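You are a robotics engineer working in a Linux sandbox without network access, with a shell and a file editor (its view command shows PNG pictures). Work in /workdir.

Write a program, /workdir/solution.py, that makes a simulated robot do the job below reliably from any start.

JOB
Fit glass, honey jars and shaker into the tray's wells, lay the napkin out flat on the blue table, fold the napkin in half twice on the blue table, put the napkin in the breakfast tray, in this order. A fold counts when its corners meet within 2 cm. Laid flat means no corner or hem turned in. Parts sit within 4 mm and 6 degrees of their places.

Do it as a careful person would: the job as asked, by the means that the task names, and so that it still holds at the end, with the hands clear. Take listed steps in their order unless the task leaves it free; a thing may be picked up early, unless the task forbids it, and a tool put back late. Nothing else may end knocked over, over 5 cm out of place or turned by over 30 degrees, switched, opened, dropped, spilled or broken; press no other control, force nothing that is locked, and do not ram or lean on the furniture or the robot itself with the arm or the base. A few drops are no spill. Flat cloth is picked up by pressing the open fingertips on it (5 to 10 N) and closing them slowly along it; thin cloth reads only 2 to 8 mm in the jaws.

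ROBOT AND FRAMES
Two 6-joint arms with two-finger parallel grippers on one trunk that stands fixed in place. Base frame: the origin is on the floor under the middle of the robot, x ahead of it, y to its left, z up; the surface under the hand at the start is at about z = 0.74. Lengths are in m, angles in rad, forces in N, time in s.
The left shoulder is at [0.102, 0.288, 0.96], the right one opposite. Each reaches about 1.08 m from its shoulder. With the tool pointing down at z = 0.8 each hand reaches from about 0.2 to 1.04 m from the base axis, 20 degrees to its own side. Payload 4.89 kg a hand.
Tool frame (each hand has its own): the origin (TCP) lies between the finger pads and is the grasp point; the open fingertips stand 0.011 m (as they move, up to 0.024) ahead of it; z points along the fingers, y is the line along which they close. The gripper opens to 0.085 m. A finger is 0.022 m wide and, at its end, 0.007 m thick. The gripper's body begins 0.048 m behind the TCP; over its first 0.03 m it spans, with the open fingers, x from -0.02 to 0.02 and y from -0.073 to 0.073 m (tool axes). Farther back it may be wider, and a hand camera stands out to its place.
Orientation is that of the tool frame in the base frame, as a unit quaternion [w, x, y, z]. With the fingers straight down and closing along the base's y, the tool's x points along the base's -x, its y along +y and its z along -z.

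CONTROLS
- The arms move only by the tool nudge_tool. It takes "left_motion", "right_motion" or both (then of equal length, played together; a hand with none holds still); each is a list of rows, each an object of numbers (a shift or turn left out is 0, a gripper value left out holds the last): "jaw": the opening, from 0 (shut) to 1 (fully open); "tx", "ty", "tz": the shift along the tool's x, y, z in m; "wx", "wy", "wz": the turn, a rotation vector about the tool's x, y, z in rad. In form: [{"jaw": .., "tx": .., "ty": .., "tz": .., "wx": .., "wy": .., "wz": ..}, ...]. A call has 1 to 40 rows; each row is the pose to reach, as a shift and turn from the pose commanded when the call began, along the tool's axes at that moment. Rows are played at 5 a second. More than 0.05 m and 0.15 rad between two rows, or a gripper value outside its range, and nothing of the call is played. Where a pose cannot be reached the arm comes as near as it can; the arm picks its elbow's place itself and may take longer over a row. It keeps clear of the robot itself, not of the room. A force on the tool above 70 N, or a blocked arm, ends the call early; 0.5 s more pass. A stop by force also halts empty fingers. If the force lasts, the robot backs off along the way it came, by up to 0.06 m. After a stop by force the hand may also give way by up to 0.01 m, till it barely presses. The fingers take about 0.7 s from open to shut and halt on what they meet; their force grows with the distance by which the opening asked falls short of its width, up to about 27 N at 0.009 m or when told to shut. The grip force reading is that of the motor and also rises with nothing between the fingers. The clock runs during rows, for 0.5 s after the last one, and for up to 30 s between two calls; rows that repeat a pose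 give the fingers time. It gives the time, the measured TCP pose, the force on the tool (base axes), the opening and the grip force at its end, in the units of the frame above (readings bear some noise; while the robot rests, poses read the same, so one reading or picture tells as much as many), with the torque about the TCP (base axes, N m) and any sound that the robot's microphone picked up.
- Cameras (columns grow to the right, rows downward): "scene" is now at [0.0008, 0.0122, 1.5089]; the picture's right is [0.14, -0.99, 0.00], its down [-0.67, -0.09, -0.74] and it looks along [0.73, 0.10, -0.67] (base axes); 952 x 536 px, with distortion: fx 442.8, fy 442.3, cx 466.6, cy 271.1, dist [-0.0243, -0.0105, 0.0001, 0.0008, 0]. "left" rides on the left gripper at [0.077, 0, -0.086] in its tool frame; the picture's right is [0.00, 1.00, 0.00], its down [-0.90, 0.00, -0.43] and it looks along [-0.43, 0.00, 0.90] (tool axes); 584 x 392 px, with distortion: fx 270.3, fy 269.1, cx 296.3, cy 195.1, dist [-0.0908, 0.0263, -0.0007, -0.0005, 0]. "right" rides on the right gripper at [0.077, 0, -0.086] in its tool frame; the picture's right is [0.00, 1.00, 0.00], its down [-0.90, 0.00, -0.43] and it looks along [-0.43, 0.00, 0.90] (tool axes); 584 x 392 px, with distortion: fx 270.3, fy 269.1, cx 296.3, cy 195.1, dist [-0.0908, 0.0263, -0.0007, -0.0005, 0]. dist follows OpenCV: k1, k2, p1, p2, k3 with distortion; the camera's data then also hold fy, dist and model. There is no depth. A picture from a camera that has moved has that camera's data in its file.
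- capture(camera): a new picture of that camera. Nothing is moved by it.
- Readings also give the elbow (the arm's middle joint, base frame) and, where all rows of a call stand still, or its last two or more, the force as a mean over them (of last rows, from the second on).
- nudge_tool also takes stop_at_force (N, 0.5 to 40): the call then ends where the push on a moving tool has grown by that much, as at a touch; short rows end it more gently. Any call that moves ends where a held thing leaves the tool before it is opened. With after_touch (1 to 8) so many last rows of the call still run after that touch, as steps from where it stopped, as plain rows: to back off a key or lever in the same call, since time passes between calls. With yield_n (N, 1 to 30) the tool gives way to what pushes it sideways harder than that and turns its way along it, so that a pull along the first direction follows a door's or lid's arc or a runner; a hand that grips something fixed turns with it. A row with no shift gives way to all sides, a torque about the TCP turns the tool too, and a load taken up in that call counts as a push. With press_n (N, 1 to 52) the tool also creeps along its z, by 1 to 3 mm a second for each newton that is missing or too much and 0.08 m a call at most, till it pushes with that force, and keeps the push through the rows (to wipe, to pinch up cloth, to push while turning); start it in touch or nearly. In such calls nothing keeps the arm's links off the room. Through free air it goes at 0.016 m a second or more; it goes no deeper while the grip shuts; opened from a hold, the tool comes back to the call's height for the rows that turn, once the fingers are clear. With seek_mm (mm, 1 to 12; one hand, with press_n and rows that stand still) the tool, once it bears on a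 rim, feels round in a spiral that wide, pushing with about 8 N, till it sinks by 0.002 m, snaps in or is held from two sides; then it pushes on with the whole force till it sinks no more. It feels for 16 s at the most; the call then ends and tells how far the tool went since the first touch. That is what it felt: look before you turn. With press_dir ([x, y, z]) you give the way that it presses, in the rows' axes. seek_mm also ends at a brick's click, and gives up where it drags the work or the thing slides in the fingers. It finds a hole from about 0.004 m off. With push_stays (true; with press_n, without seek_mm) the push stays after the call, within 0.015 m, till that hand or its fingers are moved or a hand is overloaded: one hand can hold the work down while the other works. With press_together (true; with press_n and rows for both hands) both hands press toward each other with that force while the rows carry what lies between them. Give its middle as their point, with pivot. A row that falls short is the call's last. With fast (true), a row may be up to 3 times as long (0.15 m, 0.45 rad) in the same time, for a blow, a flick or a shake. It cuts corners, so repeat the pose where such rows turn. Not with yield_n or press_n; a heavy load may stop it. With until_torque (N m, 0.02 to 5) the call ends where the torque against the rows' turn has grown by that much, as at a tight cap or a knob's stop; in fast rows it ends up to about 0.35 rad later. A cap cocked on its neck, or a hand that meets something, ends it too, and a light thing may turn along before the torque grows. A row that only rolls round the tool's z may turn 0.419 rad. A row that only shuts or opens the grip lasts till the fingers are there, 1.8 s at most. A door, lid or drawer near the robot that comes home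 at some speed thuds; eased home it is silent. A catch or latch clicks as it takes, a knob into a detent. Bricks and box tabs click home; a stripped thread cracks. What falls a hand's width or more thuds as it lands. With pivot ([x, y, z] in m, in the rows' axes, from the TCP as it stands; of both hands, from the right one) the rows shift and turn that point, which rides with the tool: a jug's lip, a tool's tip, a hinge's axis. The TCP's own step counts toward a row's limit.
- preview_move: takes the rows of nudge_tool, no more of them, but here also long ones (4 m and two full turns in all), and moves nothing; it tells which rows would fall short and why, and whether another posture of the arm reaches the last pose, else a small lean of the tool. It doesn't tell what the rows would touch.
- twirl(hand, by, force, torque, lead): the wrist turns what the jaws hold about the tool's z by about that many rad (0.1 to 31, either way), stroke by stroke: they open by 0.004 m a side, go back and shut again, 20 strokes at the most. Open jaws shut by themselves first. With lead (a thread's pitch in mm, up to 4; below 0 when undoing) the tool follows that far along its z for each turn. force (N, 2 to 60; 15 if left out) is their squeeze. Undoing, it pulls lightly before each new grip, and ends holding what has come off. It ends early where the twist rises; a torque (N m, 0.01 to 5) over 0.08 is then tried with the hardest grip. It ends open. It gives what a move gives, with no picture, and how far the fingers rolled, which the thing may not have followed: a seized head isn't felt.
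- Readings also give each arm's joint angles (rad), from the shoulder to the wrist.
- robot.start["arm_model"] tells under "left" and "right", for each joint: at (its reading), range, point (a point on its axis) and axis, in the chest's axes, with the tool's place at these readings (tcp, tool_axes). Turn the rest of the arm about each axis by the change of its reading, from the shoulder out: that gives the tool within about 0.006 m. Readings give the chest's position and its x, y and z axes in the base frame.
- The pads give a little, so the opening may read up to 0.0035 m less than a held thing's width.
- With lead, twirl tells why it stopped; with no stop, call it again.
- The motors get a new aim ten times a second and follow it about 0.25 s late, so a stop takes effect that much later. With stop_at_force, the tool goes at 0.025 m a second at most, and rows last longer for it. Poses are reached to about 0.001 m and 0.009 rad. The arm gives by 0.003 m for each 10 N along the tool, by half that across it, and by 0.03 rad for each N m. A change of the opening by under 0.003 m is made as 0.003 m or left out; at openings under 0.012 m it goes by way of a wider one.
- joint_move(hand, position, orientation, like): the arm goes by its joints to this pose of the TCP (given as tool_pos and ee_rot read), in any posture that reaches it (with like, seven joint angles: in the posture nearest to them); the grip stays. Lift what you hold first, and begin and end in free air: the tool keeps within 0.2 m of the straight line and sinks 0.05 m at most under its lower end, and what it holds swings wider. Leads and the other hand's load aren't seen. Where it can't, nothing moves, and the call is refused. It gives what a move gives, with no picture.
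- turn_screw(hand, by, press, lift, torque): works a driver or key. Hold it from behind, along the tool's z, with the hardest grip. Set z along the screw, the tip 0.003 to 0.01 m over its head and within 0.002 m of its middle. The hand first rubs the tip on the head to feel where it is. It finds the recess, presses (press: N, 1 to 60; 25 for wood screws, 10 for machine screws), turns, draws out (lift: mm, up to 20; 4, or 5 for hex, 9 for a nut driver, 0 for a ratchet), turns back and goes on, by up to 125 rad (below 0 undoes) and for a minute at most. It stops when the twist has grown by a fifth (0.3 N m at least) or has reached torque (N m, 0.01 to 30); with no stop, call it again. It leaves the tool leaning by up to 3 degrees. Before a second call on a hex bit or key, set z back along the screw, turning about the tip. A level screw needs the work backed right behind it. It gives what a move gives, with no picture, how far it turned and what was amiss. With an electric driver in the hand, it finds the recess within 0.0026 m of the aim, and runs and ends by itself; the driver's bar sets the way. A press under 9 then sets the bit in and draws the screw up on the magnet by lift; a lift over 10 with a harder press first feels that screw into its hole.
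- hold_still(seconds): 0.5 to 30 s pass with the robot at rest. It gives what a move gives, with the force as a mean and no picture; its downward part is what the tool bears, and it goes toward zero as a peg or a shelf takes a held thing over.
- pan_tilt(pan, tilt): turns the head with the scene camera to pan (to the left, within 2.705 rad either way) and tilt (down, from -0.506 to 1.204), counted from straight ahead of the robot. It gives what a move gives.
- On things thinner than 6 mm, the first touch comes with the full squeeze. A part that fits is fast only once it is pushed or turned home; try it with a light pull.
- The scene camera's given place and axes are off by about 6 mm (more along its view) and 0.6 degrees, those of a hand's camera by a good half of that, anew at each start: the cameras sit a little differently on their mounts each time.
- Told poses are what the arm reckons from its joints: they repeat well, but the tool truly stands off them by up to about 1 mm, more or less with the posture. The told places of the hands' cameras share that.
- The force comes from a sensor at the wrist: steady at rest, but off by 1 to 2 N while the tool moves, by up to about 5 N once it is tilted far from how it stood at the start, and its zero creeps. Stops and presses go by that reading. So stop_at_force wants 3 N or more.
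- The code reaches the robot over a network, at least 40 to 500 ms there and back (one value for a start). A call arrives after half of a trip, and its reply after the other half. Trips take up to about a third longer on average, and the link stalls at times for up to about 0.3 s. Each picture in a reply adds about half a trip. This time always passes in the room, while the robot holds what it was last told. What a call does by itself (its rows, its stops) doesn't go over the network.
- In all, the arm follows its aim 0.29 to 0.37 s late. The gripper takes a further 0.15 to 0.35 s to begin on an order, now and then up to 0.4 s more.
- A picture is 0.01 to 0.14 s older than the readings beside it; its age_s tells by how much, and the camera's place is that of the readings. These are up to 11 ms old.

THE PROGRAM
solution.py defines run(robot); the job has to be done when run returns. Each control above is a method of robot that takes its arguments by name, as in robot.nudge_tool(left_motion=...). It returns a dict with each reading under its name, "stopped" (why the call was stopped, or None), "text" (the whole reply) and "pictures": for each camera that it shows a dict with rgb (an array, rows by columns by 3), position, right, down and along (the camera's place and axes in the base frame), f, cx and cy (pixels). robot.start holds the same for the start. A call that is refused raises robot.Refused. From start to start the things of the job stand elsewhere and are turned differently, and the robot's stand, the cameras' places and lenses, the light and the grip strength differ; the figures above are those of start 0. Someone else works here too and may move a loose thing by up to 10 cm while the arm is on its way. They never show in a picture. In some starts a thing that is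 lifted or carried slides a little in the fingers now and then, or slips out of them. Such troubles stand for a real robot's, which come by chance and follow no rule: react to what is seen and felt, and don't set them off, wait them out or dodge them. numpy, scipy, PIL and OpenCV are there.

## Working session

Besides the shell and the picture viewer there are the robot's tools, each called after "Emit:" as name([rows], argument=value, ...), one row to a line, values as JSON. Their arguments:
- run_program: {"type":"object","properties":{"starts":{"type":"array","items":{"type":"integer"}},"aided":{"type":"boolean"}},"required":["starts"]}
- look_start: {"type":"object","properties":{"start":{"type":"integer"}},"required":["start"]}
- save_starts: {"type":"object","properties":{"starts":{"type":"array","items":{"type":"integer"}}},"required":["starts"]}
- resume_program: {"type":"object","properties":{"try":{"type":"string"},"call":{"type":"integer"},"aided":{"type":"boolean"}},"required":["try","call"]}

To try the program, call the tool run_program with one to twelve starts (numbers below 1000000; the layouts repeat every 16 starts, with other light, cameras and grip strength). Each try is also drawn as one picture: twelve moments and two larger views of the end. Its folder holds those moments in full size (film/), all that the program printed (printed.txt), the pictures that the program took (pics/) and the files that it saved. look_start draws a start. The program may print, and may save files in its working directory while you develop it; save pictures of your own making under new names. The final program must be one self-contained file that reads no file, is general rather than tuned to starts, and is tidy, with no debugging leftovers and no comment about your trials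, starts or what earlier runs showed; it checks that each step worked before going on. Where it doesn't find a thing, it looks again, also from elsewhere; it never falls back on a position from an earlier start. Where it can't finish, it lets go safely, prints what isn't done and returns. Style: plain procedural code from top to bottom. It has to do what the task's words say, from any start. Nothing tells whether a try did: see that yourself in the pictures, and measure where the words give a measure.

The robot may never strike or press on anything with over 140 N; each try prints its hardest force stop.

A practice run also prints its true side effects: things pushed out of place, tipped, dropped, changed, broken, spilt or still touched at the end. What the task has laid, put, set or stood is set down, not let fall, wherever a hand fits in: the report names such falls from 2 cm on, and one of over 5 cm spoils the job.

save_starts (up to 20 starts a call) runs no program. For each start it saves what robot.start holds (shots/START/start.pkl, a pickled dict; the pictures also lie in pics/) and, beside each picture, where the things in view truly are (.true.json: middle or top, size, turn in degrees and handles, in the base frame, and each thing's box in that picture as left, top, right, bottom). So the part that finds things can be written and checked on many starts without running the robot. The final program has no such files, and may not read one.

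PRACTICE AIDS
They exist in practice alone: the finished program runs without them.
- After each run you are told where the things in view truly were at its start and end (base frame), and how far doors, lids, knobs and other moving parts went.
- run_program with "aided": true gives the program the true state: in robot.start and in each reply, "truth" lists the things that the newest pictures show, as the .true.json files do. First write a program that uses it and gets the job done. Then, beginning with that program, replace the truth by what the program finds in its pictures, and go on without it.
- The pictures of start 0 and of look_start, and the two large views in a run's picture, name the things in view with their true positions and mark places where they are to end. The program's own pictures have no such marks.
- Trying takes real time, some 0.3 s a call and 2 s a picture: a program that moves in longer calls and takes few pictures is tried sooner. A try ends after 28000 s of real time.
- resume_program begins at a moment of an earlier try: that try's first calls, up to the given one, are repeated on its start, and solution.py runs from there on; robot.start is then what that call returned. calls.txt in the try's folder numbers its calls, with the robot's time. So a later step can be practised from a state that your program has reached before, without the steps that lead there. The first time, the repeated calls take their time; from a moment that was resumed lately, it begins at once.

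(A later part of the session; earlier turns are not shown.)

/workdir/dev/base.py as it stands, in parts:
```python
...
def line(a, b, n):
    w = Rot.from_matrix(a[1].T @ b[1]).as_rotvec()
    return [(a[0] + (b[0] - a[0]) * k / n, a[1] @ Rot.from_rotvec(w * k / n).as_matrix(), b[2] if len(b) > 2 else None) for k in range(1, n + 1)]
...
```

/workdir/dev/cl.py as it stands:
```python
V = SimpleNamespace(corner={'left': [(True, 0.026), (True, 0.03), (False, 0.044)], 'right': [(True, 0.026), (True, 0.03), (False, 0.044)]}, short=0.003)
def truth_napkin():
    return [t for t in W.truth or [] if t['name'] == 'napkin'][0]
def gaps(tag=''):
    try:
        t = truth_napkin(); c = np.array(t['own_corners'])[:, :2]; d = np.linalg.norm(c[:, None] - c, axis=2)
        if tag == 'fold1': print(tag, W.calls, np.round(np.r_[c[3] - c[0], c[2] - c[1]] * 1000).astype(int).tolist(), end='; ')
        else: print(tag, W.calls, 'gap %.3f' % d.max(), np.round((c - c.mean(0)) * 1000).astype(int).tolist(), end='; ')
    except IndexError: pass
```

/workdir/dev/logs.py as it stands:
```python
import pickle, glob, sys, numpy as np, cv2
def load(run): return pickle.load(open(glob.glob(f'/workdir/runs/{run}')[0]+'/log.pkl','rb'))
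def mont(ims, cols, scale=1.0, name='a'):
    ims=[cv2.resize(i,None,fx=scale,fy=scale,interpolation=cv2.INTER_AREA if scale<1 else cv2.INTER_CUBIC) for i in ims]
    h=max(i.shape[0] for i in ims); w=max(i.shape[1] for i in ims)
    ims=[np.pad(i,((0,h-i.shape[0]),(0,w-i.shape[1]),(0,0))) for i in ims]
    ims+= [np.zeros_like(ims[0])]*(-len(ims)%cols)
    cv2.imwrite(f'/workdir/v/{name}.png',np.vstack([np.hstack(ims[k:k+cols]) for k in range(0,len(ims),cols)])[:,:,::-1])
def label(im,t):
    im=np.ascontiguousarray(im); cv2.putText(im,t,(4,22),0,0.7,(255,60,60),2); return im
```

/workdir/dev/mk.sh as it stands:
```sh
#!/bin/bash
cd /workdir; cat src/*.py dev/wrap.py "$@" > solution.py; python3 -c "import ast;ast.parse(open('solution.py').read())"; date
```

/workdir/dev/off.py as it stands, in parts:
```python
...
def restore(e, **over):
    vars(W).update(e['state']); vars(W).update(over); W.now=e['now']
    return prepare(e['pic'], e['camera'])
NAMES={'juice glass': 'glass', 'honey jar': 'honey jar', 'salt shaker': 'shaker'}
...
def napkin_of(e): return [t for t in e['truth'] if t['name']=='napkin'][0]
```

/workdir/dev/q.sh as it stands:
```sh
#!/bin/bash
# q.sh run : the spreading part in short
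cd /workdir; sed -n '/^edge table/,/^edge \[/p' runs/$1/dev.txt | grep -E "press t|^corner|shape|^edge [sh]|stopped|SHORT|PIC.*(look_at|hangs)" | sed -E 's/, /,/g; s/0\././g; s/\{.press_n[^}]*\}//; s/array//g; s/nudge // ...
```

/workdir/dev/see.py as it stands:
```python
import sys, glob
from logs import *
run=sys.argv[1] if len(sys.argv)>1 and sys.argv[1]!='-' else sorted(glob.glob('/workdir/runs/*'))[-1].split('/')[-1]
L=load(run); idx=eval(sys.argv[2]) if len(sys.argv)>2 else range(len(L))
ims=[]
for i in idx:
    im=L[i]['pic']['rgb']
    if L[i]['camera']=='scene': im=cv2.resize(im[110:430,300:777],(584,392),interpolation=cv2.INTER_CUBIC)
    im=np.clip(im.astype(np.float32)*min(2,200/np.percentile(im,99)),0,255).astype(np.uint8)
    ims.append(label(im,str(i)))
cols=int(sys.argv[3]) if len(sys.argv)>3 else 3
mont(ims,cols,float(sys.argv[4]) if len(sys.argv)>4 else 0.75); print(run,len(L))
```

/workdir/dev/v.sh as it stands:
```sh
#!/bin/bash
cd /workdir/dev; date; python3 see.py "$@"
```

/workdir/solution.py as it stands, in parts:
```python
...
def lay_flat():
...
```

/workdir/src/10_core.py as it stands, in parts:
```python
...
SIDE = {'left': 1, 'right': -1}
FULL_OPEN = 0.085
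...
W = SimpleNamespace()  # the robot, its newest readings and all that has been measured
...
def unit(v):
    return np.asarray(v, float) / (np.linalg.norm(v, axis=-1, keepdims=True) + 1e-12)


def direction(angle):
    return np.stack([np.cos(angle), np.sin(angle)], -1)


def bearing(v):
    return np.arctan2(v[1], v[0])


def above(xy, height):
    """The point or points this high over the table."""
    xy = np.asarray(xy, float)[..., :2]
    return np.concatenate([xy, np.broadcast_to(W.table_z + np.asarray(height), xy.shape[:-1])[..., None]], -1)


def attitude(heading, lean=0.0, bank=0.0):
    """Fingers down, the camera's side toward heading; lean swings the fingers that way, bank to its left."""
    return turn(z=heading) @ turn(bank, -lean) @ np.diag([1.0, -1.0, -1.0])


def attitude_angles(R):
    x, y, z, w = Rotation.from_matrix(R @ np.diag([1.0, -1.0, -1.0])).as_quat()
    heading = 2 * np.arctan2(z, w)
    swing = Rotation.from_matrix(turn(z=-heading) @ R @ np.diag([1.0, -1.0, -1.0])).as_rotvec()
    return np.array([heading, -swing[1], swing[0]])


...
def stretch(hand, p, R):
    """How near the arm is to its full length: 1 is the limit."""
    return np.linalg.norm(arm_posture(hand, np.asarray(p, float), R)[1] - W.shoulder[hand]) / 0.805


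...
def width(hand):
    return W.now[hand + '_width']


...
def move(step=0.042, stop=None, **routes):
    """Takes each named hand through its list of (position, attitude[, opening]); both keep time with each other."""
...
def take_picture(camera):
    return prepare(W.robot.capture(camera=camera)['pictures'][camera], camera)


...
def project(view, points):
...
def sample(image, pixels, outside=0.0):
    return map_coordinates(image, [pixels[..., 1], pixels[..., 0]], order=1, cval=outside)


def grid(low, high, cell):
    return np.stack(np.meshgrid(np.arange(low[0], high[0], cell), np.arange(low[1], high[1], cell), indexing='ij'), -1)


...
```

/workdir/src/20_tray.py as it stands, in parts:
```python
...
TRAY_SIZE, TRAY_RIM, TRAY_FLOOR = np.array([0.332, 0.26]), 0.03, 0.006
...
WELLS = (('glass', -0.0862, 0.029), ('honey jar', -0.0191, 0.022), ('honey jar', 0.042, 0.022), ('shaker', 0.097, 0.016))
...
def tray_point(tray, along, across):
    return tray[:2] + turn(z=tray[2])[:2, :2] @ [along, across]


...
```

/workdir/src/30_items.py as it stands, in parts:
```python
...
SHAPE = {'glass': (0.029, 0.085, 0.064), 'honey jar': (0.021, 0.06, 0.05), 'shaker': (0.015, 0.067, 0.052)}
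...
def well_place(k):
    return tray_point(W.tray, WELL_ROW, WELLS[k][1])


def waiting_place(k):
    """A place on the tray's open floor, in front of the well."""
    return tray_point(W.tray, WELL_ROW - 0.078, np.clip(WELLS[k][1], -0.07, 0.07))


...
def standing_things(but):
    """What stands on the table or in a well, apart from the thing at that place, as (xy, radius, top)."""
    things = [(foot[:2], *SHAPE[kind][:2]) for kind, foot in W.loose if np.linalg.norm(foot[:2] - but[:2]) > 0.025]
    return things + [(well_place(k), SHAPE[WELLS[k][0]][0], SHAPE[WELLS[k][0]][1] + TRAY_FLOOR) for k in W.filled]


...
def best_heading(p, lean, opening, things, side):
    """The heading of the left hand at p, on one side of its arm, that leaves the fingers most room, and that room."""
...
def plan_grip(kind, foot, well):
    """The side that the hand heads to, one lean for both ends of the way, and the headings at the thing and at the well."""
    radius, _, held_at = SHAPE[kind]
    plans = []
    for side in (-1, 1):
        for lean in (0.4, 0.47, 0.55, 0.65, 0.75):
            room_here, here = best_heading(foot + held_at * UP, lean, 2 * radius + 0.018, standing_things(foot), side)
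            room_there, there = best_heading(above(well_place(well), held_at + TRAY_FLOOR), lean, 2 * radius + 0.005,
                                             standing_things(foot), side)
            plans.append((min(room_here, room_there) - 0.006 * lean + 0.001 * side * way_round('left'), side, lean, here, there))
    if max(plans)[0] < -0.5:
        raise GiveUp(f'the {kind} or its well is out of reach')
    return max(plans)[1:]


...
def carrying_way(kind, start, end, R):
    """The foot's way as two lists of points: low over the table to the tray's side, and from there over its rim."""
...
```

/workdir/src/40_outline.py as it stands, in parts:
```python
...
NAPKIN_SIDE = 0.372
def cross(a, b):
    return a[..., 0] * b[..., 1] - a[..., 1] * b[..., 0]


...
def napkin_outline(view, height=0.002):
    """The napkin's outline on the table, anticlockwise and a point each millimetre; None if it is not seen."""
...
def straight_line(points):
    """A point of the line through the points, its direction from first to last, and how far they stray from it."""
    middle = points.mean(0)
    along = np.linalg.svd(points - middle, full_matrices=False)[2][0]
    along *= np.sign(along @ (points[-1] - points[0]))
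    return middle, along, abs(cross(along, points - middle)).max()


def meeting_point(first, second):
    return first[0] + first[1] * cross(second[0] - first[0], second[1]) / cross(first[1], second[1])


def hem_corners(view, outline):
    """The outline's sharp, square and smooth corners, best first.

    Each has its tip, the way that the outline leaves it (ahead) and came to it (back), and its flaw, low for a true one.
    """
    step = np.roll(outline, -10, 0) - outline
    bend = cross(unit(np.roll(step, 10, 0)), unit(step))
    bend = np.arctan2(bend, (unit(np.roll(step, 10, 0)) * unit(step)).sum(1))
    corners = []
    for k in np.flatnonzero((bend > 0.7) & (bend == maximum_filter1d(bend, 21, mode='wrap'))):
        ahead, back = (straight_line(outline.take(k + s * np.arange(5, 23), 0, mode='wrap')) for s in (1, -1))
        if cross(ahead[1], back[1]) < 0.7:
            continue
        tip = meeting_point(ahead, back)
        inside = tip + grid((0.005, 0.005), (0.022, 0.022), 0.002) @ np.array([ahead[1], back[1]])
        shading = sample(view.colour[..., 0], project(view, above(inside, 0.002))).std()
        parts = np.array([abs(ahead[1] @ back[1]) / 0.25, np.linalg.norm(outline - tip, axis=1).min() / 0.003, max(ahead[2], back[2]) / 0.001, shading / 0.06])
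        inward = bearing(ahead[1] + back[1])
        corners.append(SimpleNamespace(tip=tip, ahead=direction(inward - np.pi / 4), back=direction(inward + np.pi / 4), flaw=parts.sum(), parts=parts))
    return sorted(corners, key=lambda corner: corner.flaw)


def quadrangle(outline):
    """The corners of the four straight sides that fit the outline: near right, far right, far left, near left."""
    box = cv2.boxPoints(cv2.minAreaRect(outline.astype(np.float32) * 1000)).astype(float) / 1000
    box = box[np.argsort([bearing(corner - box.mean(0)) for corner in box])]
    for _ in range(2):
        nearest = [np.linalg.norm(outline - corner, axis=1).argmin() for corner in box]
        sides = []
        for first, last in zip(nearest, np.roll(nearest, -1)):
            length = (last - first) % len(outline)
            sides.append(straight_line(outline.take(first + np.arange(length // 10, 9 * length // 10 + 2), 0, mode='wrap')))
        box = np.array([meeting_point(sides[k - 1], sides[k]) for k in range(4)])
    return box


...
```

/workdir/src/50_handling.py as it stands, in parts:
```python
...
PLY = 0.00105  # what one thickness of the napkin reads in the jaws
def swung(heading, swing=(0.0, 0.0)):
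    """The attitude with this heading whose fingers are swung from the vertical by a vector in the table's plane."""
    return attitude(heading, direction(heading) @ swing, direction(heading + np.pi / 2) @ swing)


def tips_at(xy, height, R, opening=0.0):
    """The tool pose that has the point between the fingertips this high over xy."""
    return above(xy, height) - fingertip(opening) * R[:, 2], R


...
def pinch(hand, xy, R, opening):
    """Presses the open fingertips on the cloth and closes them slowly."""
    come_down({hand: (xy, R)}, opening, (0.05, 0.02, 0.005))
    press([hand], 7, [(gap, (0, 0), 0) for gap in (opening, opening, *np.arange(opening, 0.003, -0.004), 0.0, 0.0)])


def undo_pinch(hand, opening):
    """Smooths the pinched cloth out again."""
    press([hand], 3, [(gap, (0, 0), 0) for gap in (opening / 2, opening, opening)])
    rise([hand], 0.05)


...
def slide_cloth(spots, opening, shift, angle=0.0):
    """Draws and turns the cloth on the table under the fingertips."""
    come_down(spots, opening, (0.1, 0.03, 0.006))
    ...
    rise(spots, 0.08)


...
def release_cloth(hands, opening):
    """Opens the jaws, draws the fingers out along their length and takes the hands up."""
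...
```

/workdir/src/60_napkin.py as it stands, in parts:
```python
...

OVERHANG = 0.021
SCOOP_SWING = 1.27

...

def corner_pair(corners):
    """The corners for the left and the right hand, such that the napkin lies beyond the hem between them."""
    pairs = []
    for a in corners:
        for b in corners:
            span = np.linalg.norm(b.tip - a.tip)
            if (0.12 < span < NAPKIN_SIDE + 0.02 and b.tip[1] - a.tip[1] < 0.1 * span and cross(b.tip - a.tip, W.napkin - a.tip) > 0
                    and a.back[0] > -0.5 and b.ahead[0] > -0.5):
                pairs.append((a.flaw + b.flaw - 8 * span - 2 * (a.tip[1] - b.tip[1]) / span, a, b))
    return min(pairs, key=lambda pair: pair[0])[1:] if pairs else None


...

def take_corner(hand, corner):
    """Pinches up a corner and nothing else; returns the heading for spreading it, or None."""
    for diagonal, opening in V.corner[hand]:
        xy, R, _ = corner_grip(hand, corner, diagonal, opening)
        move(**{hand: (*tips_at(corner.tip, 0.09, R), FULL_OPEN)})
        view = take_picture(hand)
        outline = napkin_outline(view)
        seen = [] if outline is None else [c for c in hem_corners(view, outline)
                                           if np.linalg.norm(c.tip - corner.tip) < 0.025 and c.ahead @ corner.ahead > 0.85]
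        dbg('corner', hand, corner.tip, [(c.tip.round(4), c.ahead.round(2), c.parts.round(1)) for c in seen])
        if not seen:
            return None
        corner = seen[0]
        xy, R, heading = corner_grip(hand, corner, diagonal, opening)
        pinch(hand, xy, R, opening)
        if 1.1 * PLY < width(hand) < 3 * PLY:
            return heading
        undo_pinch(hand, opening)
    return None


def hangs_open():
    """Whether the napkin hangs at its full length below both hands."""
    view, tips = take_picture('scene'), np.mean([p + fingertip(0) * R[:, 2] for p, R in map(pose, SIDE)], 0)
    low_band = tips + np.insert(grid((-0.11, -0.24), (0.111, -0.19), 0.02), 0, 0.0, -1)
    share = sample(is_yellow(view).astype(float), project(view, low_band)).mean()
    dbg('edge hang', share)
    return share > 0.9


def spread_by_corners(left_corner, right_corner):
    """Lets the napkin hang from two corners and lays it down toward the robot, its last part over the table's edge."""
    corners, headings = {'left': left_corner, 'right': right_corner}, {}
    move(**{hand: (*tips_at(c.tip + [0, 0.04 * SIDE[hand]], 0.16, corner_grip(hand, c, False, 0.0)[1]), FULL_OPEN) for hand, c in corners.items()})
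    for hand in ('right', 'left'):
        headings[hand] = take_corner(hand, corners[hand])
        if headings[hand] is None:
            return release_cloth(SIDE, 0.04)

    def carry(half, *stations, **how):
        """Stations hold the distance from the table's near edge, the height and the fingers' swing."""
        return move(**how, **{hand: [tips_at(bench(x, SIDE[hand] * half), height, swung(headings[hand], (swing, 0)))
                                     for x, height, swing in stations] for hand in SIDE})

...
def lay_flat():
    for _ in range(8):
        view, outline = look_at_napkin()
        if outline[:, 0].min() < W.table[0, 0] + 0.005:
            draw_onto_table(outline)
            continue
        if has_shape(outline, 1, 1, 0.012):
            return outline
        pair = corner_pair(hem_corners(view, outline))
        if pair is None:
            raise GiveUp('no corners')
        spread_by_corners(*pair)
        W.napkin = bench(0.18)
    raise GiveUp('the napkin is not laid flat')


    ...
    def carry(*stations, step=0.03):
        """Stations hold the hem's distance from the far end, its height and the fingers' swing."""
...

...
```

```bash
cd /workdir; python3 - <<'P'
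s=open('src/40_outline.py').read()
a=s.index('def hem_corners'); b=s.index('def quadrangle')
s=s[:a]+'''def hem_corners(view, outline):
    """The outline's sharp, square and smooth corners, best first.

    Each has its tip, its place on the outline, the two edges (the way the outline leaves it, and the way back), how far
    the outline follows each of them, and its flaw, which is low for a true corner.
    """
    step = unit(np.roll(outline, -10, 0) - outline)
    bend = np.arctan2(cross(np.roll(step, 10, 0), step), (np.roll(step, 10, 0) * step).sum(1))
    corners = []
    for k in np.flatnonzero((bend > 0.7) & (bend == maximum_filter1d(bend, 21, mode='wrap'))):
        runs = [outline.take(k + s * np.arange(5, 70), 0, mode='wrap') for s in (1, -1)]
        ahead, back = lines = [straight_line(run[:18]) for run in runs]
        if cross(ahead[1], back[1]) < 0.7:
            continue
        tip = meeting_point(ahead, back)
        inside = tip + grid((0.005, 0.005), (0.022, 0.022), 0.002) @ np.array([ahead[1], back[1]])
        shading = sample(view.colour[..., 0], project(view, above(inside, 0.002))).std()
        flaw = abs(ahead[1] @ back[1]) / 0.25 + np.linalg.norm(outline - tip, axis=1).min() / 0.003 + max(ahead[2], back[2]) / 0.001 + shading / 0.06
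        free = [0.005 + 0.001 * np.r_[cross(line[1], run - line[0]) * s < -0.004, True].argmax() for s, run, line in zip((1, -1), runs, lines)]
        edges = direction(bearing(ahead[1] + back[1]) + np.array([-np.pi / 4, np.pi / 4]))
        corners.append(SimpleNamespace(tip=tip, place=k, edges=edges, free=np.array(free), flaw=flaw))
    return sorted(corners, key=lambda corner: corner.flaw)


'''+s[b:]
open('src/40_outline.py','w').write(s)

s=open('src/60_napkin.py').read()
a=s.index('def corner_pair'); b=s.index('def hangs_open')
s=s[:a]+'''def corner_pair(corners, outline):
    """Two corners that seem to share a hem, for the left and the right hand, and which way round the outline that hem runs."""
    pairs = []
    for a in corners:
        for b in corners:
            span = np.linalg.norm(b.tip - a.tip)
            for way in (1, -1):
                arc = 0.001 * ((way * (b.place - a.place)) % len(outline))
                if 0.12 < span < NAPKIN_SIDE + 0.02 and b.tip[1] - a.tip[1] < 0.1 * span and a.edges[::way][0][1] < 0.5 and b.edges[::-way][0][1] > -0.5:
                    awkward = 2 * (b.tip[1] - a.tip[1]) / span + 0.5 * (way < 0)
                    pairs.append((a.flaw + b.flaw - 8 * span + 3 * arc / span + awkward, a, b, way))
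    dbg('corners', [(round(p[0], 1), p[1].tip.round(2).tolist(), p[2].tip.round(2).tolist(), p[3]) for p in sorted(pairs, key=lambda pair: pair[0])[:3]])
    return min(pairs, key=lambda pair: pair[0])[1:] if pairs else None


def reaching(hand, xy, heading):
    """The most upright attitude with this heading in which the hand gets to xy."""
    for swing in np.arange(0.0, 0.7, 0.1):
        R = swung(heading, swing * unit(xy - W.shoulder[hand][:2]))
        if stretch(hand, *tips_at(xy, 0.1, R)) < 0.99:
            break
    return R


def corner_attitude(hand, corner, way):
    """The attitude in which the fingers close along the hem that leads to the other hand."""
    return reaching(hand, corner.tip, bearing(corner.edges[::way * SIDE[hand]][0]) - SIDE[hand] * np.pi / 2)


def draw_out(hand, corner, heading):
    """Draws a corner out from the layers round it, under one edge of the shut fingertips; returns where it is then."""
    inward = unit(corner.edges.sum(0))
    away = inward if inward @ unit(corner.tip - W.shoulder[hand][:2]) > -0.5 else -inward
    R = swung(heading + np.clip(np.arctan(np.tan(bearing(inward) - heading)), -0.8, 0.8), 0.3 * away)
    goal = np.clip(corner.tip - 0.06 * inward, W.table[0] + 0.03, [W.table[0, 0] + 0.38, W.tray[1] - 0.23])
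    slide_cloth({hand: (corner.tip + 0.013 * inward + 0.0105 * away, R)}, 0.0, goal - corner.tip)
    return goal


def take_corner(hand, corner, way):
    """Pinches up a corner and no other layer; returns whether it is held."""
    crowded = False
    for attempt in range(5):
        R = corner_attitude(hand, corner, way)
        move(**{hand: (*tips_at(corner.tip, 0.09, R), FULL_OPEN)})
        view = take_picture(hand)
        outline = napkin_outline(view)
        seen = [] if outline is None else [c for c in hem_corners(view, outline)
                                           if np.linalg.norm(c.tip - corner.tip) < 0.03 and c.edges[0] @ corner.edges[0] > 0.7]
        dbg('corner', hand, corner.tip, [(c.tip.round(3).tolist(), c.edges[0].round(2).tolist(), c.free.round(3).tolist(), round(c.flaw, 1)) for c in seen])
        if not seen:
            return False
        corner = seen[0]
        R, (hem, body) = corner_attitude(hand, corner, way), corner.edges[::way * SIDE[hand]]
        if crowded or (attempt < 2 and (corner.free[::way * SIDE[hand]] < [0.055, 0.04]).any()):
            corner.tip, crowded = draw_out(hand, corner, attitude_angles(R)[0]), False
            continue
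        pinch(hand, corner.tip + (PINCH_WIDTH / 2 + 0.008) * hem + 0.013 * body, R, PINCH_WIDTH)
        if 1.5 * PLY < width(hand) < 3 * PLY:
            return True
        crowded = width(hand) > 3 * PLY
        undo_pinch(hand, PINCH_WIDTH)
    return False


'''+s[b:]
a=s.index('def spread_by_corners'); b=s.index('    def carry(half')
s=s[:a]+'''def spread_by_corners(left_corner, right_corner, way):
    """Lets the napkin hang from two corners and lays it down toward the robot, its last part over the table's edge."""
    corners = {'left': left_corner, 'right': right_corner}
    move(**{hand: (*tips_at(c.tip + [0, 0.04 * SIDE[hand]], 0.16, corner_attitude(hand, c, way)), FULL_OPEN) for hand, c in corners.items()})
    if not all(take_corner(hand, corners[hand], way) for hand in ('right', 'left')):
        return release_cloth(SIDE, 0.04)

'''+s[b:]
s=s.replace("swung(headings[hand], (swing, 0))","attitude(np.pi, -swing)").replace("corner_pair(hem_corners(view, outline))","corner_pair(hem_corners(view, outline), outline)").replace("OVERHANG = 0.021\n","PINCH_WIDTH = 0.044\nOVERHANG = 0.021\n")
open('src/60_napkin.py','w').write(s)
P
cat > dev/t9.py <<'P'
from off import *
def dbg(*a): print(*a)
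for run in ('038_start6','038_start7','038_start18','036_start2'):
    L=load(run); last=None
    for i,e in enumerate(L):
        if not e['tag'].startswith(('look_at_napkin<lay_flat','take_corner')) or e['camera']=='scene': continue
        c=np.array(napkin_of(e)['own_corners'])[:,:2]
        if e['tag'].startswith('look') and last is not None and abs(c-last).max()<0.005: continue
        if e['tag'].startswith('look'): last=c
        elif i>46: continue
        v=restore(e); o=napkin_outline(v); cs=hem_corners(v,o)
        print(run,i,e['camera'],[(x.tip.round(2).tolist(),(x.free*1000).round().tolist(),round(float(x.flaw),1),'T' if np.linalg.norm(c-x.tip,axis=1).min()<0.012 else '') for x in cs[:5]].__repr__().replace(', ',',').replace('0.','.').replace('.0,',',').replace("'",''))
        if e['tag'].startswith('look'): corner_pair(cs,o)
P
cd dev; python3 t9.py | sed 's/np.float64//g' | cut -c1-230 | head -40
```

```text
038_start6 44 left [([.7,-.0],[7,7.0],1.8,T),([.84,-.22],[27,7.0],2.8,T),([.67,-.07],[7,7.0],4.2,),([.88,-.21],[7,31.0],5.6,)]Traceback (most recent call last):
  File "/workdir/dev/t9.py", line 13, in <module>
    if e['tag'].startswith('look'): corner_pair(cs,o)
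                                    ~~~~~~~~~~~^^^^^^
  File "<string>", line 51, in corner_pair
NameError: name 'dbg' is not defined
```

```bash
cd /workdir/dev; echo "def dbg(*a): print(*a)" >> off.py; sed -i '/^def dbg/d; s/(x.free\*1000).round().tolist()/(x.free*1000).astype(int).tolist()/; s/.replace(.\.0,.,.,.)//' t9.py; python3 t9.py | sed 's/np.float64//g' | cut -c1-230 | head -40
```

```text
038_start6 44 left [([.7,-.0],[70,70],1.8,T),([.84,-.22],[27,70],2.8,T),([.67,-.07],[70,70],4.2,),([.88,-.21],[70,31],5.6,)]
corners [((4.4), [0.7, -0.0], [0.84, -0.22], 1), ((6.5), [0.7, -0.0], [0.84, -0.22], -1), ((7.0), [0.67, -0.07], [0.84, -0.22], 1)]
038_start6 45 right [([.84,-.23],[28,70],1.6,T),([.71,-.0],[70,29],4.3,T),([.91,-.18],[70,40],4.6,T)]
038_start6 46 left [([.71,-.0],[70,70],1.3,T),([.85,-.25],[70,70],5.0,),([.67,-.1],[27,70],7.5,)]
038_start6 50 left [([.6,.2],[70,70],.7,T),([.85,-.17],[70,70],.8,T),([.86,.2],[60,70],1.3,T),([.6,-.17],[61,70],1.4,T)]
corners [((0.1), [0.6, 0.2], [0.6, -0.17], 1), ((0.7), [0.86, 0.2], [0.85, -0.17], -1), ((2.9), [0.86, 0.2], [0.6, 0.2], 1)]
038_start6 51 left [([.99,.18],[70,70],1.4,T),([.62,.19],[70,70],1.9,T),([.61,-.19],[70,70],2.0,T),([.99,-.18],[70,70],2.1,T)]
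corners [((1.9), [0.62, 0.19], [0.61, -0.19], 1), ((2.1), [0.99, 0.18], [0.99, -0.18], -1), ((3.3), [0.99, 0.18], [0.62, 0.19], 1)]
038_start7 44 left [([.71,-.0],[70,70],1.6,T),([.84,-.22],[27,70],2.8,T),([.94,-.08],[70,44],3.5,),([.67,-.07],[70,70],3.8,),([.88,-.21],[70,30],5.3,)]
corners [((4.2), [0.71, -0.0], [0.84, -0.22], 1), ((5.9), [0.71, -0.0], [0.94, -0.08], -1), ((6.3), [0.71, -0.0], [0.84, -0.22], -1)]
038_start7 45 right [([.85,-.23],[28,70],1.7,T),([.73,-.02],[70,70],2.6,),([.76,-.18],[36,51],4.0,),([.91,-.18],[70,40],4.6,T),([.78,-.04],[70,26],5.5,)]
038_start7 46 right [([.71,-.01],[70,25],4.1,T),([.85,-.23],[27,45],4.7,T),([.92,-.18],[28,45],4.9,T),([.89,.01],[70,70],6.6,),([.87,-.21],[25,28],7.3,)]
038_start7 51 left [([.93,-.2],[70,70],1.0,T),([.95,.16],[70,70],1.6,T),([.75,.16],[70,70],3.5,)]
corners [((1.2), [0.95, 0.16], [0.93, -0.2], -1), ((5.0), [0.95, 0.16], [0.93, -0.2], 1), ((6.5), [0.95, 0.16], [0.75, 0.16], 1)]
038_start18 47 left [([.71,-.0],[70,70],1.5,T),([.84,-.22],[27,70],3.1,T),([.94,-.08],[70,44],3.4,),([.67,-.07],[70,70],4.4,),([.88,-.21],[34,31],5.3,)]
corners [((4.5), [0.71, -0.0], [0.84, -0.22], 1), ((5.9), [0.71, -0.0], [0.94, -0.08], -1), ((6.6), [0.71, -0.0], [0.84, -0.22], -1)]
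038_start18 50 left [([.85,-.12],[43,70],3.3,),([.63,-.23],[70,46],4.0,)]
corners [((7.7), [0.85, -0.12], [0.63, -0.23], 1)]
038_start18 54 left [([.85,-.12],[41,70],3.3,),([.62,-.23],[70,70],5.2,),([.67,-.29],[26,31],5.9,T)]
corners [((8.9), [0.85, -0.12], [0.62, -0.23], 1), ((10.2), [0.85, -0.12], [0.67, -0.29], 1), ((12.0), [0.85, -0.12], [0.67, -0.29], -1)]
038_start18 60 left [([.65,.17],[49,70],2.1,),([.91,.02],[70,70],3.3,),([.67,-.15],[25,70],4.9,),([.7,-.14],[26,24],6.1,T)]
corners [((5.6), [0.65, 0.17], [0.91, 0.02], -1), ((5.8), [0.65, 0.17], [0.67, -0.15], 1), ((7.6), [0.65, 0.17], [0.7, -0.14], 1)]
038_start18 66 left [([.7,-.24],[33,37],2.9,),([.66,.23],[70,70],3.5,T),([.86,-.05],[70,67],3.7,)]
corners [((6.4), [0.66, 0.23], [0.86, -0.05], -1), ((6.8), [0.86, -0.05], [0.7, -0.24], -1), ((10.1), [0.66, 0.23], [0.86, -0.05], 1)]
036_start2 47 left [([.71,-.0],[70,70],2.0,T),([.94,-.08],[70,41],3.4,),([.84,-.22],[26,70],3.5,T),([.67,-.07],[70,70],5.0,),([.88,-.21],[70,31],5.6,)]
corners [((5.3), [0.71, -0.0], [0.84, -0.22], 1), ((6.3), [0.71, -0.0], [0.94, -0.08], -1), ((7.4), [0.71, -0.0], [0.84, -0.22], -1)]
036_start2 52 left [([.86,.3],[70,27],4.5,T),([1.01,.23],[25,70],4.9,)]
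corners [((11.3), [0.86, 0.3], [1.01, 0.23], -1)]
```

```bash
cd /workdir; sed -i 's/np.r_\[cross(line\[1\], run - line\[0\]) \* s < -0.004, True\].argmax() for s, run, line in zip((1, -1), runs, lines)\]/np.r_[abs(cross(line[1], run - line[0])) > 0.004, True].argmax() for run, line in zip(runs, lines)]/' src/40_outline.py
cat > dev/res.sh <<'P'
#!/bin/bash
# res.sh main.py RUN:CALL ... : build solution.py with W restored from whichever of these moments it is started at
cd /workdir; m=$1; shift
python3 - "$@" > /tmp/state.py <<'Q'
import sys,pickle,base64,re
out={}
for a in sys.argv[1:]:
    run,call=a.split(':'); call=int(call)
    S=pickle.load(open(f'/workdir/runs/{run}/states.pkl','rb')); st=S[max(c for c in S if c<=call)]; st['calls']=call
    t=[float(l.split()[1]) for l in open(f'/workdir/runs/{run}/calls.txt') if l.split()[0]==str(call)][0]
    out[t]=st
print('import base64 as _b\ndef restore(robot):\n    S = _pk.loads(_b.b64decode(%r)); vars(W).update(S[min(S, key=lambda t: abs(t - robot.start["clock"]))]); W.robot, W.now, W.cloth = robot, dict(robot.start), True; W.truth=robot.start.get("truth")'%base64.b64encode(pickle.dumps(out)))
Q
dev/mk.sh /tmp/state.py dev/cl.py $m
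P
cat > dev/c7.py <<'P'
def _main(robot):
    restore(robot); W.filled = [0, 1, 2, 3]; napkin_outline(take_picture('scene'))
    outline = lay_flat(); print('flat', W.calls, end='; ')
P
for r in 038_start6 038_start7 038_start18; do grep -m1 "look_at_napkin t" runs/$r/dev.txt | cut -c1-50; done; grep -n "stopped in row 15" runs/038_start7/dev.txt | cut -c1-30; sed -n '/^\[142\]/,/^\[147\]/p' runs/038_start7/dev.txt | cut -c1-60
```

```text
[108] nudge 6 look_at_napkin t 133.3  l [0.6618, -
[108] nudge 6 look_at_napkin t 153.8  l [0.6681, -
[113] nudge 6 look_at_napkin t 159.2  l [0.6608, -
164:[142] nudge 18 carry t 237
[142] nudge 18 carry t 237.8  l [0.709, 0.1578, 0.8691] w 0.
[143] nudge 4 carry t 239.6  l [0.6527, 0.1588, 0.7777] w 0.
[144] nudge 1 set_jaws t 241.3  l [0.6526, 0.1587, 0.7777] w
[145] nudge 3 release_cloth t 242.7  l [0.6425, 0.1595, 0.86
[146] nudge 9 look_at_napkin t 245.3  l [0.668, -0.0007, 1.1
[147] PIC 51 left look_at_napkin<lay_flat napkin open 0.63 t
```

```bash
cd /workdir; dev/res.sh dev/c7.py 038_start6:107 038_start7:107 038_start18:112 038_start7:145
```

```text
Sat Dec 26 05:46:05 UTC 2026
```

Emit:
resume_program(try="038_start7", call=107, aided=true)

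```text
start 7: the program ran to its end; ended at 250 s after 44 calls; force stops 0; side effects: none; picture: runs/039_start7/film.png
truly, at the start (base frame, m): breakfast tray middle [0.826, 0.418, 0.755], turned 177.0 degrees; juice glass middle [0.902, 0.219, 0.783], turned -95.0 degrees; honey jar middle [0.783, 0.238, 0.77], turned -75.0 degrees; honey jar middle [0.894, 0.091, 0.77], turned -116.0 degrees; salt shaker middle [0.773, 0.12, 0.773], turned -110.0 degrees; napkin middle [0.823, -0.12, 0.759], its own corners [[0.855, -0.084, 0.74], [0.915, -0.179, 0.743], [0.846, -0.227, 0.741], [0.706, -0.003, 0.742]], 25% lying open; blue table top [0.89, 0.1, 0.74], turned 0.0 degrees; breakfast tray top [0.788, 0.419, 0.746], turned 177.0 degrees
truly, at the end (base frame, m): breakfast tray middle [0.826, 0.418, 0.755], turned 177.0 degrees; juice glass middle [0.942, 0.325, 0.789], turned -89.0 degrees; honey jar middle [0.946, 0.392, 0.776], turned -130.0 degrees; honey jar middle [0.948, 0.453, 0.776], turned -145.0 degrees; salt shaker middle [0.951, 0.509, 0.779], turned -24.0 degrees; napkin middle [0.8, -0.002, 0.741], its own corners [[0.986, 0.184, 0.741], [0.989, -0.186, 0.741], [0.614, -0.188, 0.741], [0.612, 0.184, 0.741]], 99% lying open; blue table top [0.89, 0.1, 0.74], turned 0.0 degrees; breakfast tray top [0.788, 0.419, 0.746], turned 177.0 degrees
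flat 151;
```

```bash
cd /workdir; sed -i "s#sed -n '/^edge table/,/^edge \\\\\[/p' runs/\$1/dev.txt#(grep -q '^edge table' runs/\$1/dev.txt \&\& sed -n '/^edge table/,/^edge \\\\[/p' runs/\$1/dev.txt || cat runs/\$1/dev.txt)#; s/s\/array\/\/g;/s\/array\/\/g; s\/np.float64\/\/g;/" dev/q.sh; dev/q.sh 039_start7; dev/v.sh 039_start7 "[2,3,4,5]" 4 0.6
```

```text
[110] PIC 1 left look_at_napkin  .25 top .797  [[.855,-.084,.74],[.915,-.179,.743],[.846,-.227,.741],[.706,-.003,.742]]
shape [-.1254,-.1692,-.0979,-.2965] mis .0276
 [((4.2),[.71,-.0],[.84,-.22],1),((6.2),[.71,-.0],[.94,-.08],-1),((6.2),[.71,-.0],[.84,-.22],-1)]
corner right [.8432,-.2228] [([.845,-.226],[.46,.89],[.029,.069],(1.3))]
[115] 12 press  r .0 
corner right [.8629,-.2836] [([.861,-.282],[.29,.96],[.07,.07],(1.0))]
[120] 15 press  r .0023 
corner left [.7071,-.0033] []
[126] PIC 5 left look_at_napkin  .35 top .796  [[.855,-.084,.74],[.917,-.178,.744],[.865,-.28,.741],[.664,-.03,.742]]
shape [-.1645,-.1276,-.0564,-.2184] mis .0290
 [((4.2),[.66,-.03],[.86,-.27],1),((5.7),[.66,-.03],[.94,-.09],-1),((6.1),[.66,-.03],[.86,-.27],-1)]
corner right [.862,-.2735] [([.864,-.282],[.26,.97],[.07,.07],(3.8))]
[131] 15 press  r .002 
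corner left [.6646,-.0293] [([.653,-.047],[.03,-1.0],[.07,.07],(1.3))]
[135] 15 press  l .002 
edge span .142 [.3,-2.3,.2] [.7,1.8,-.4]
[140] PIC 8 scene hangs_open  .1 top 1.155 corners [[.985,.182,.828],[1.034,-.161,.825],[.991,-.156,1.118],[.995,.155,1.111]]
edge hang 1.0
[146] PIC 9 left look_at_napkin  .72 top .746  [[.861,.194,.741],[.865,-.177,.741],[.61,-.177,.634],[.604,.184,.634]]
[148] 17 press  l .0304 r .0299 
[151] PIC 10 left look_at_napkin  .99 top .747  [[.986,.184,.741],[.989,-.186,.741],[.614,-.188,.741],[.612,.184,.741]]
shape [-.0003,-.0073,.0021,-.0012] mis .0029
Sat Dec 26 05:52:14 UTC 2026
039_start7 11
```

View /workdir/v/a.png

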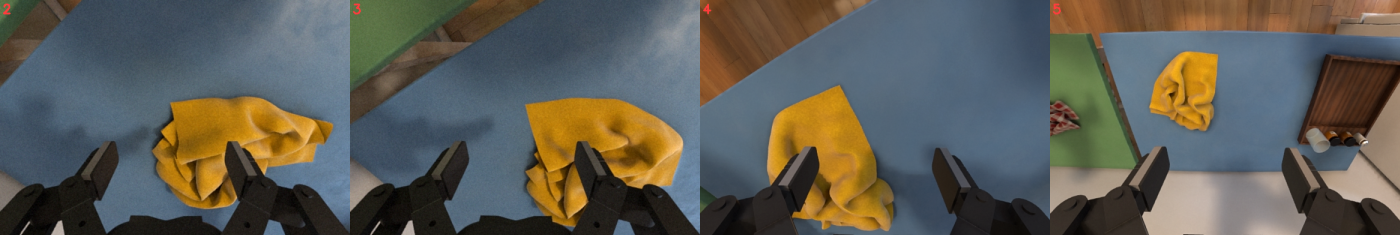

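```bash
cd /workdir; sed -i 's/np.linalg.norm(c.tip - corner.tip) < 0.03 and/np.linalg.norm(c.tip - corner.tip) < 0.09 and/' src/60_napkin.py
sed -i 's/for lean in (0.4, 0.47, 0.55, 0.65, 0.75):/for lean in (0.4, 0.47, 0.55, 0.65, 0.75, 0.9, 1.05, 1.2):/' src/30_items.py
cd dev; cat > t9.py <<'P'
from off import *
import json
e=load('034_start0')[1]; restore(e)
s=2
for tx,ty in ((0.985,0.431),(1.01,0.43),(1.01,0.36),(0.93,0.47),(0.77,0.42),(0.77,0.33),(0.9,0.33)):
    T=json.load(open(glob.glob(f'../shots/{s}/**/*scene*.true.json',recursive=True)[0])); T=T if isinstance(T,list) else T.get('things',T)
    W.tray=np.r_[tx,ty,0.03]
    W.loose=[(NAMES[t['name']],above(np.array(t['centre'][:2])+[0,min(0,ty-0.425)],0)) for t in T if t['name'] in NAMES]; W.filled=[]; out=[]
    for well in range(4):
        kind=WELLS[well][0]; fs=[f for k,f in W.loose if k==kind]
        foot=min(fs,key=lambda f:np.linalg.norm(f[:2]-W.tray[:2]))
        try:
            side,lean,here,there=plan_grip(kind,foot,well); low,high=carrying_way(kind,foot,waiting_place(well),attitude(here,lean))
            r=best_heading(above(well_place(well), SHAPE[kind][2] + TRAY_FLOOR), lean, 2 * SHAPE[kind][0] + 0.005, standing_things(foot), side)[0]
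            out.append(f"{lean} {here:.1f}>{there:.1f} room {r*1000:.0f} @{high[0][2]-0.74:.3f}")
        except GiveUp: out.append('NO')
        W.loose=[(k,f) for k,f in W.loose if f is not foot]; W.filled.append(well)
    st=[round(float(stretch('left',*tips_at(tray_point(W.tray,-0.038,a),h,swung(W.tray[2]-np.pi,sw*direction(W.tray[2]-np.pi/2))))),2) for a,h,sw in ((-0.22,0.08,0.8),(-0.02,0.06,0.7),(0.07,0.02,0.5))]
    print(tx,ty,' | '.join(out),st)
P
python3 t9.py
```

```text
0.985 0.431 0.75 -0.3>-0.2 room 10 @0.046 | 0.9 -0.3>-0.5 room -2 @0.046 | 0.75 -0.4>-0.1 room 1 @0.046 | NO [0.97, 0.98, 0.99]
1.01 0.43 NO | NO | NO | NO [1.0, 1.02, 1.02]
1.01 0.36 NO | NO | NO | NO [1.0, 1.0, 1.0]
0.93 0.47 0.4 -0.3>-0.1 room 11 @0.046 | 0.47 -0.3>-0.6 room 0 @0.046 | 0.4 -0.4>-0.1 room 1 @0.046 | 0.47 0.0>0.5 room 0 @0.046 [0.9, 0.93, 0.94]
0.77 0.42 0.4 -0.3>-0.2 room 10 @0.078 | 0.4 -0.3>-1.1 room 8 @0.046 | 0.4 0.1>1.4 room 8 @0.046 | 0.4 0.0>1.6 room 8 @0.046 [0.7, 0.72, 0.73]
0.77 0.33 0.4 -0.4>-0.3 room 10 @0.078 | 0.4 -1.4>-1.1 room 9 @0.046 | 0.4 -0.5>-1.0 room 9 @0.046 | 0.4 -0.5>-1.2 room 8 @0.046 [0.71, 0.7, 0.7]
0.9 0.33 0.4 -0.4>-0.3 room 10 @0.046 | 0.55 -0.4>-1.1 room 8 @0.046 | 0.47 -0.5>-1.0 room 9 @0.046 | 0.47 -0.5>-1.0 room 4 @0.046 [0.87, 0.86, 0.86]
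```

```bash
cd /workdir; cat > dev/ev.py <<'P'
import sys,glob,re
for d in sorted(sum((glob.glob(f'/workdir/runs/{a}*') for a in sys.argv[1:]),[])):
    L=open(d+'/dev.txt').read().split('\n'); ev=[]
    for i,l in enumerate(L):
        n=re.match(r'\[(\d+)\]',l); n=n.group(1) if n else ''
        if l.startswith('edge table'): break
        if 'left the tool' in l: ev.append(f'{n}:OUT({l.split()[3][:8]})')
        if 'seek_mm' in l: ev.append(f'{n}:seek')
        if 'TILT' in l and any(float(x)>10 for x in re.findall(r'TILT ([\d.]+)',l)): ev.append(f'{n}:TILT')
        if l.startswith('edge kept'):
            m=re.search(r'kept (\w+).*?(None|\[.*\])',l); v=None if m.group(2)=='None' else sum(x*x for x in eval(m.group(2)))**.5
            if v is None or v>0.0028: ev.append(f"{m.group(1)[:2]}:{'None' if v is None else round(v*1000,1)}")
        if ' PIC ' in l and 'find_tray<fit_into' in l and ' scene ' in l: ev.append(f'{n}:again')
    print(d.split('/')[-1],' '.join(ev[:24]))
P
python3 dev/ev.py 036 037 038
```

```text
036_start10 
036_start11 
036_start2 79:seek 84:again
036_start3 
037_start1 58:seek ho:2.9 80:again 104:seek 109:again
037_start12 
037_start14 103:seek 108:again
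037_start18 102:seek 107:again
037_start4 47:again
037_start5 ho:5.1 78:again
038_start18 100:seek 105:again
038_start2 
038_start6 
038_start7 
038_start8 27:OUT(carry_to) 31:again 46:OUT(carry_to) 50:again 139:seek 144:again
038_start9 ho:3.8 61:again 116:again
```

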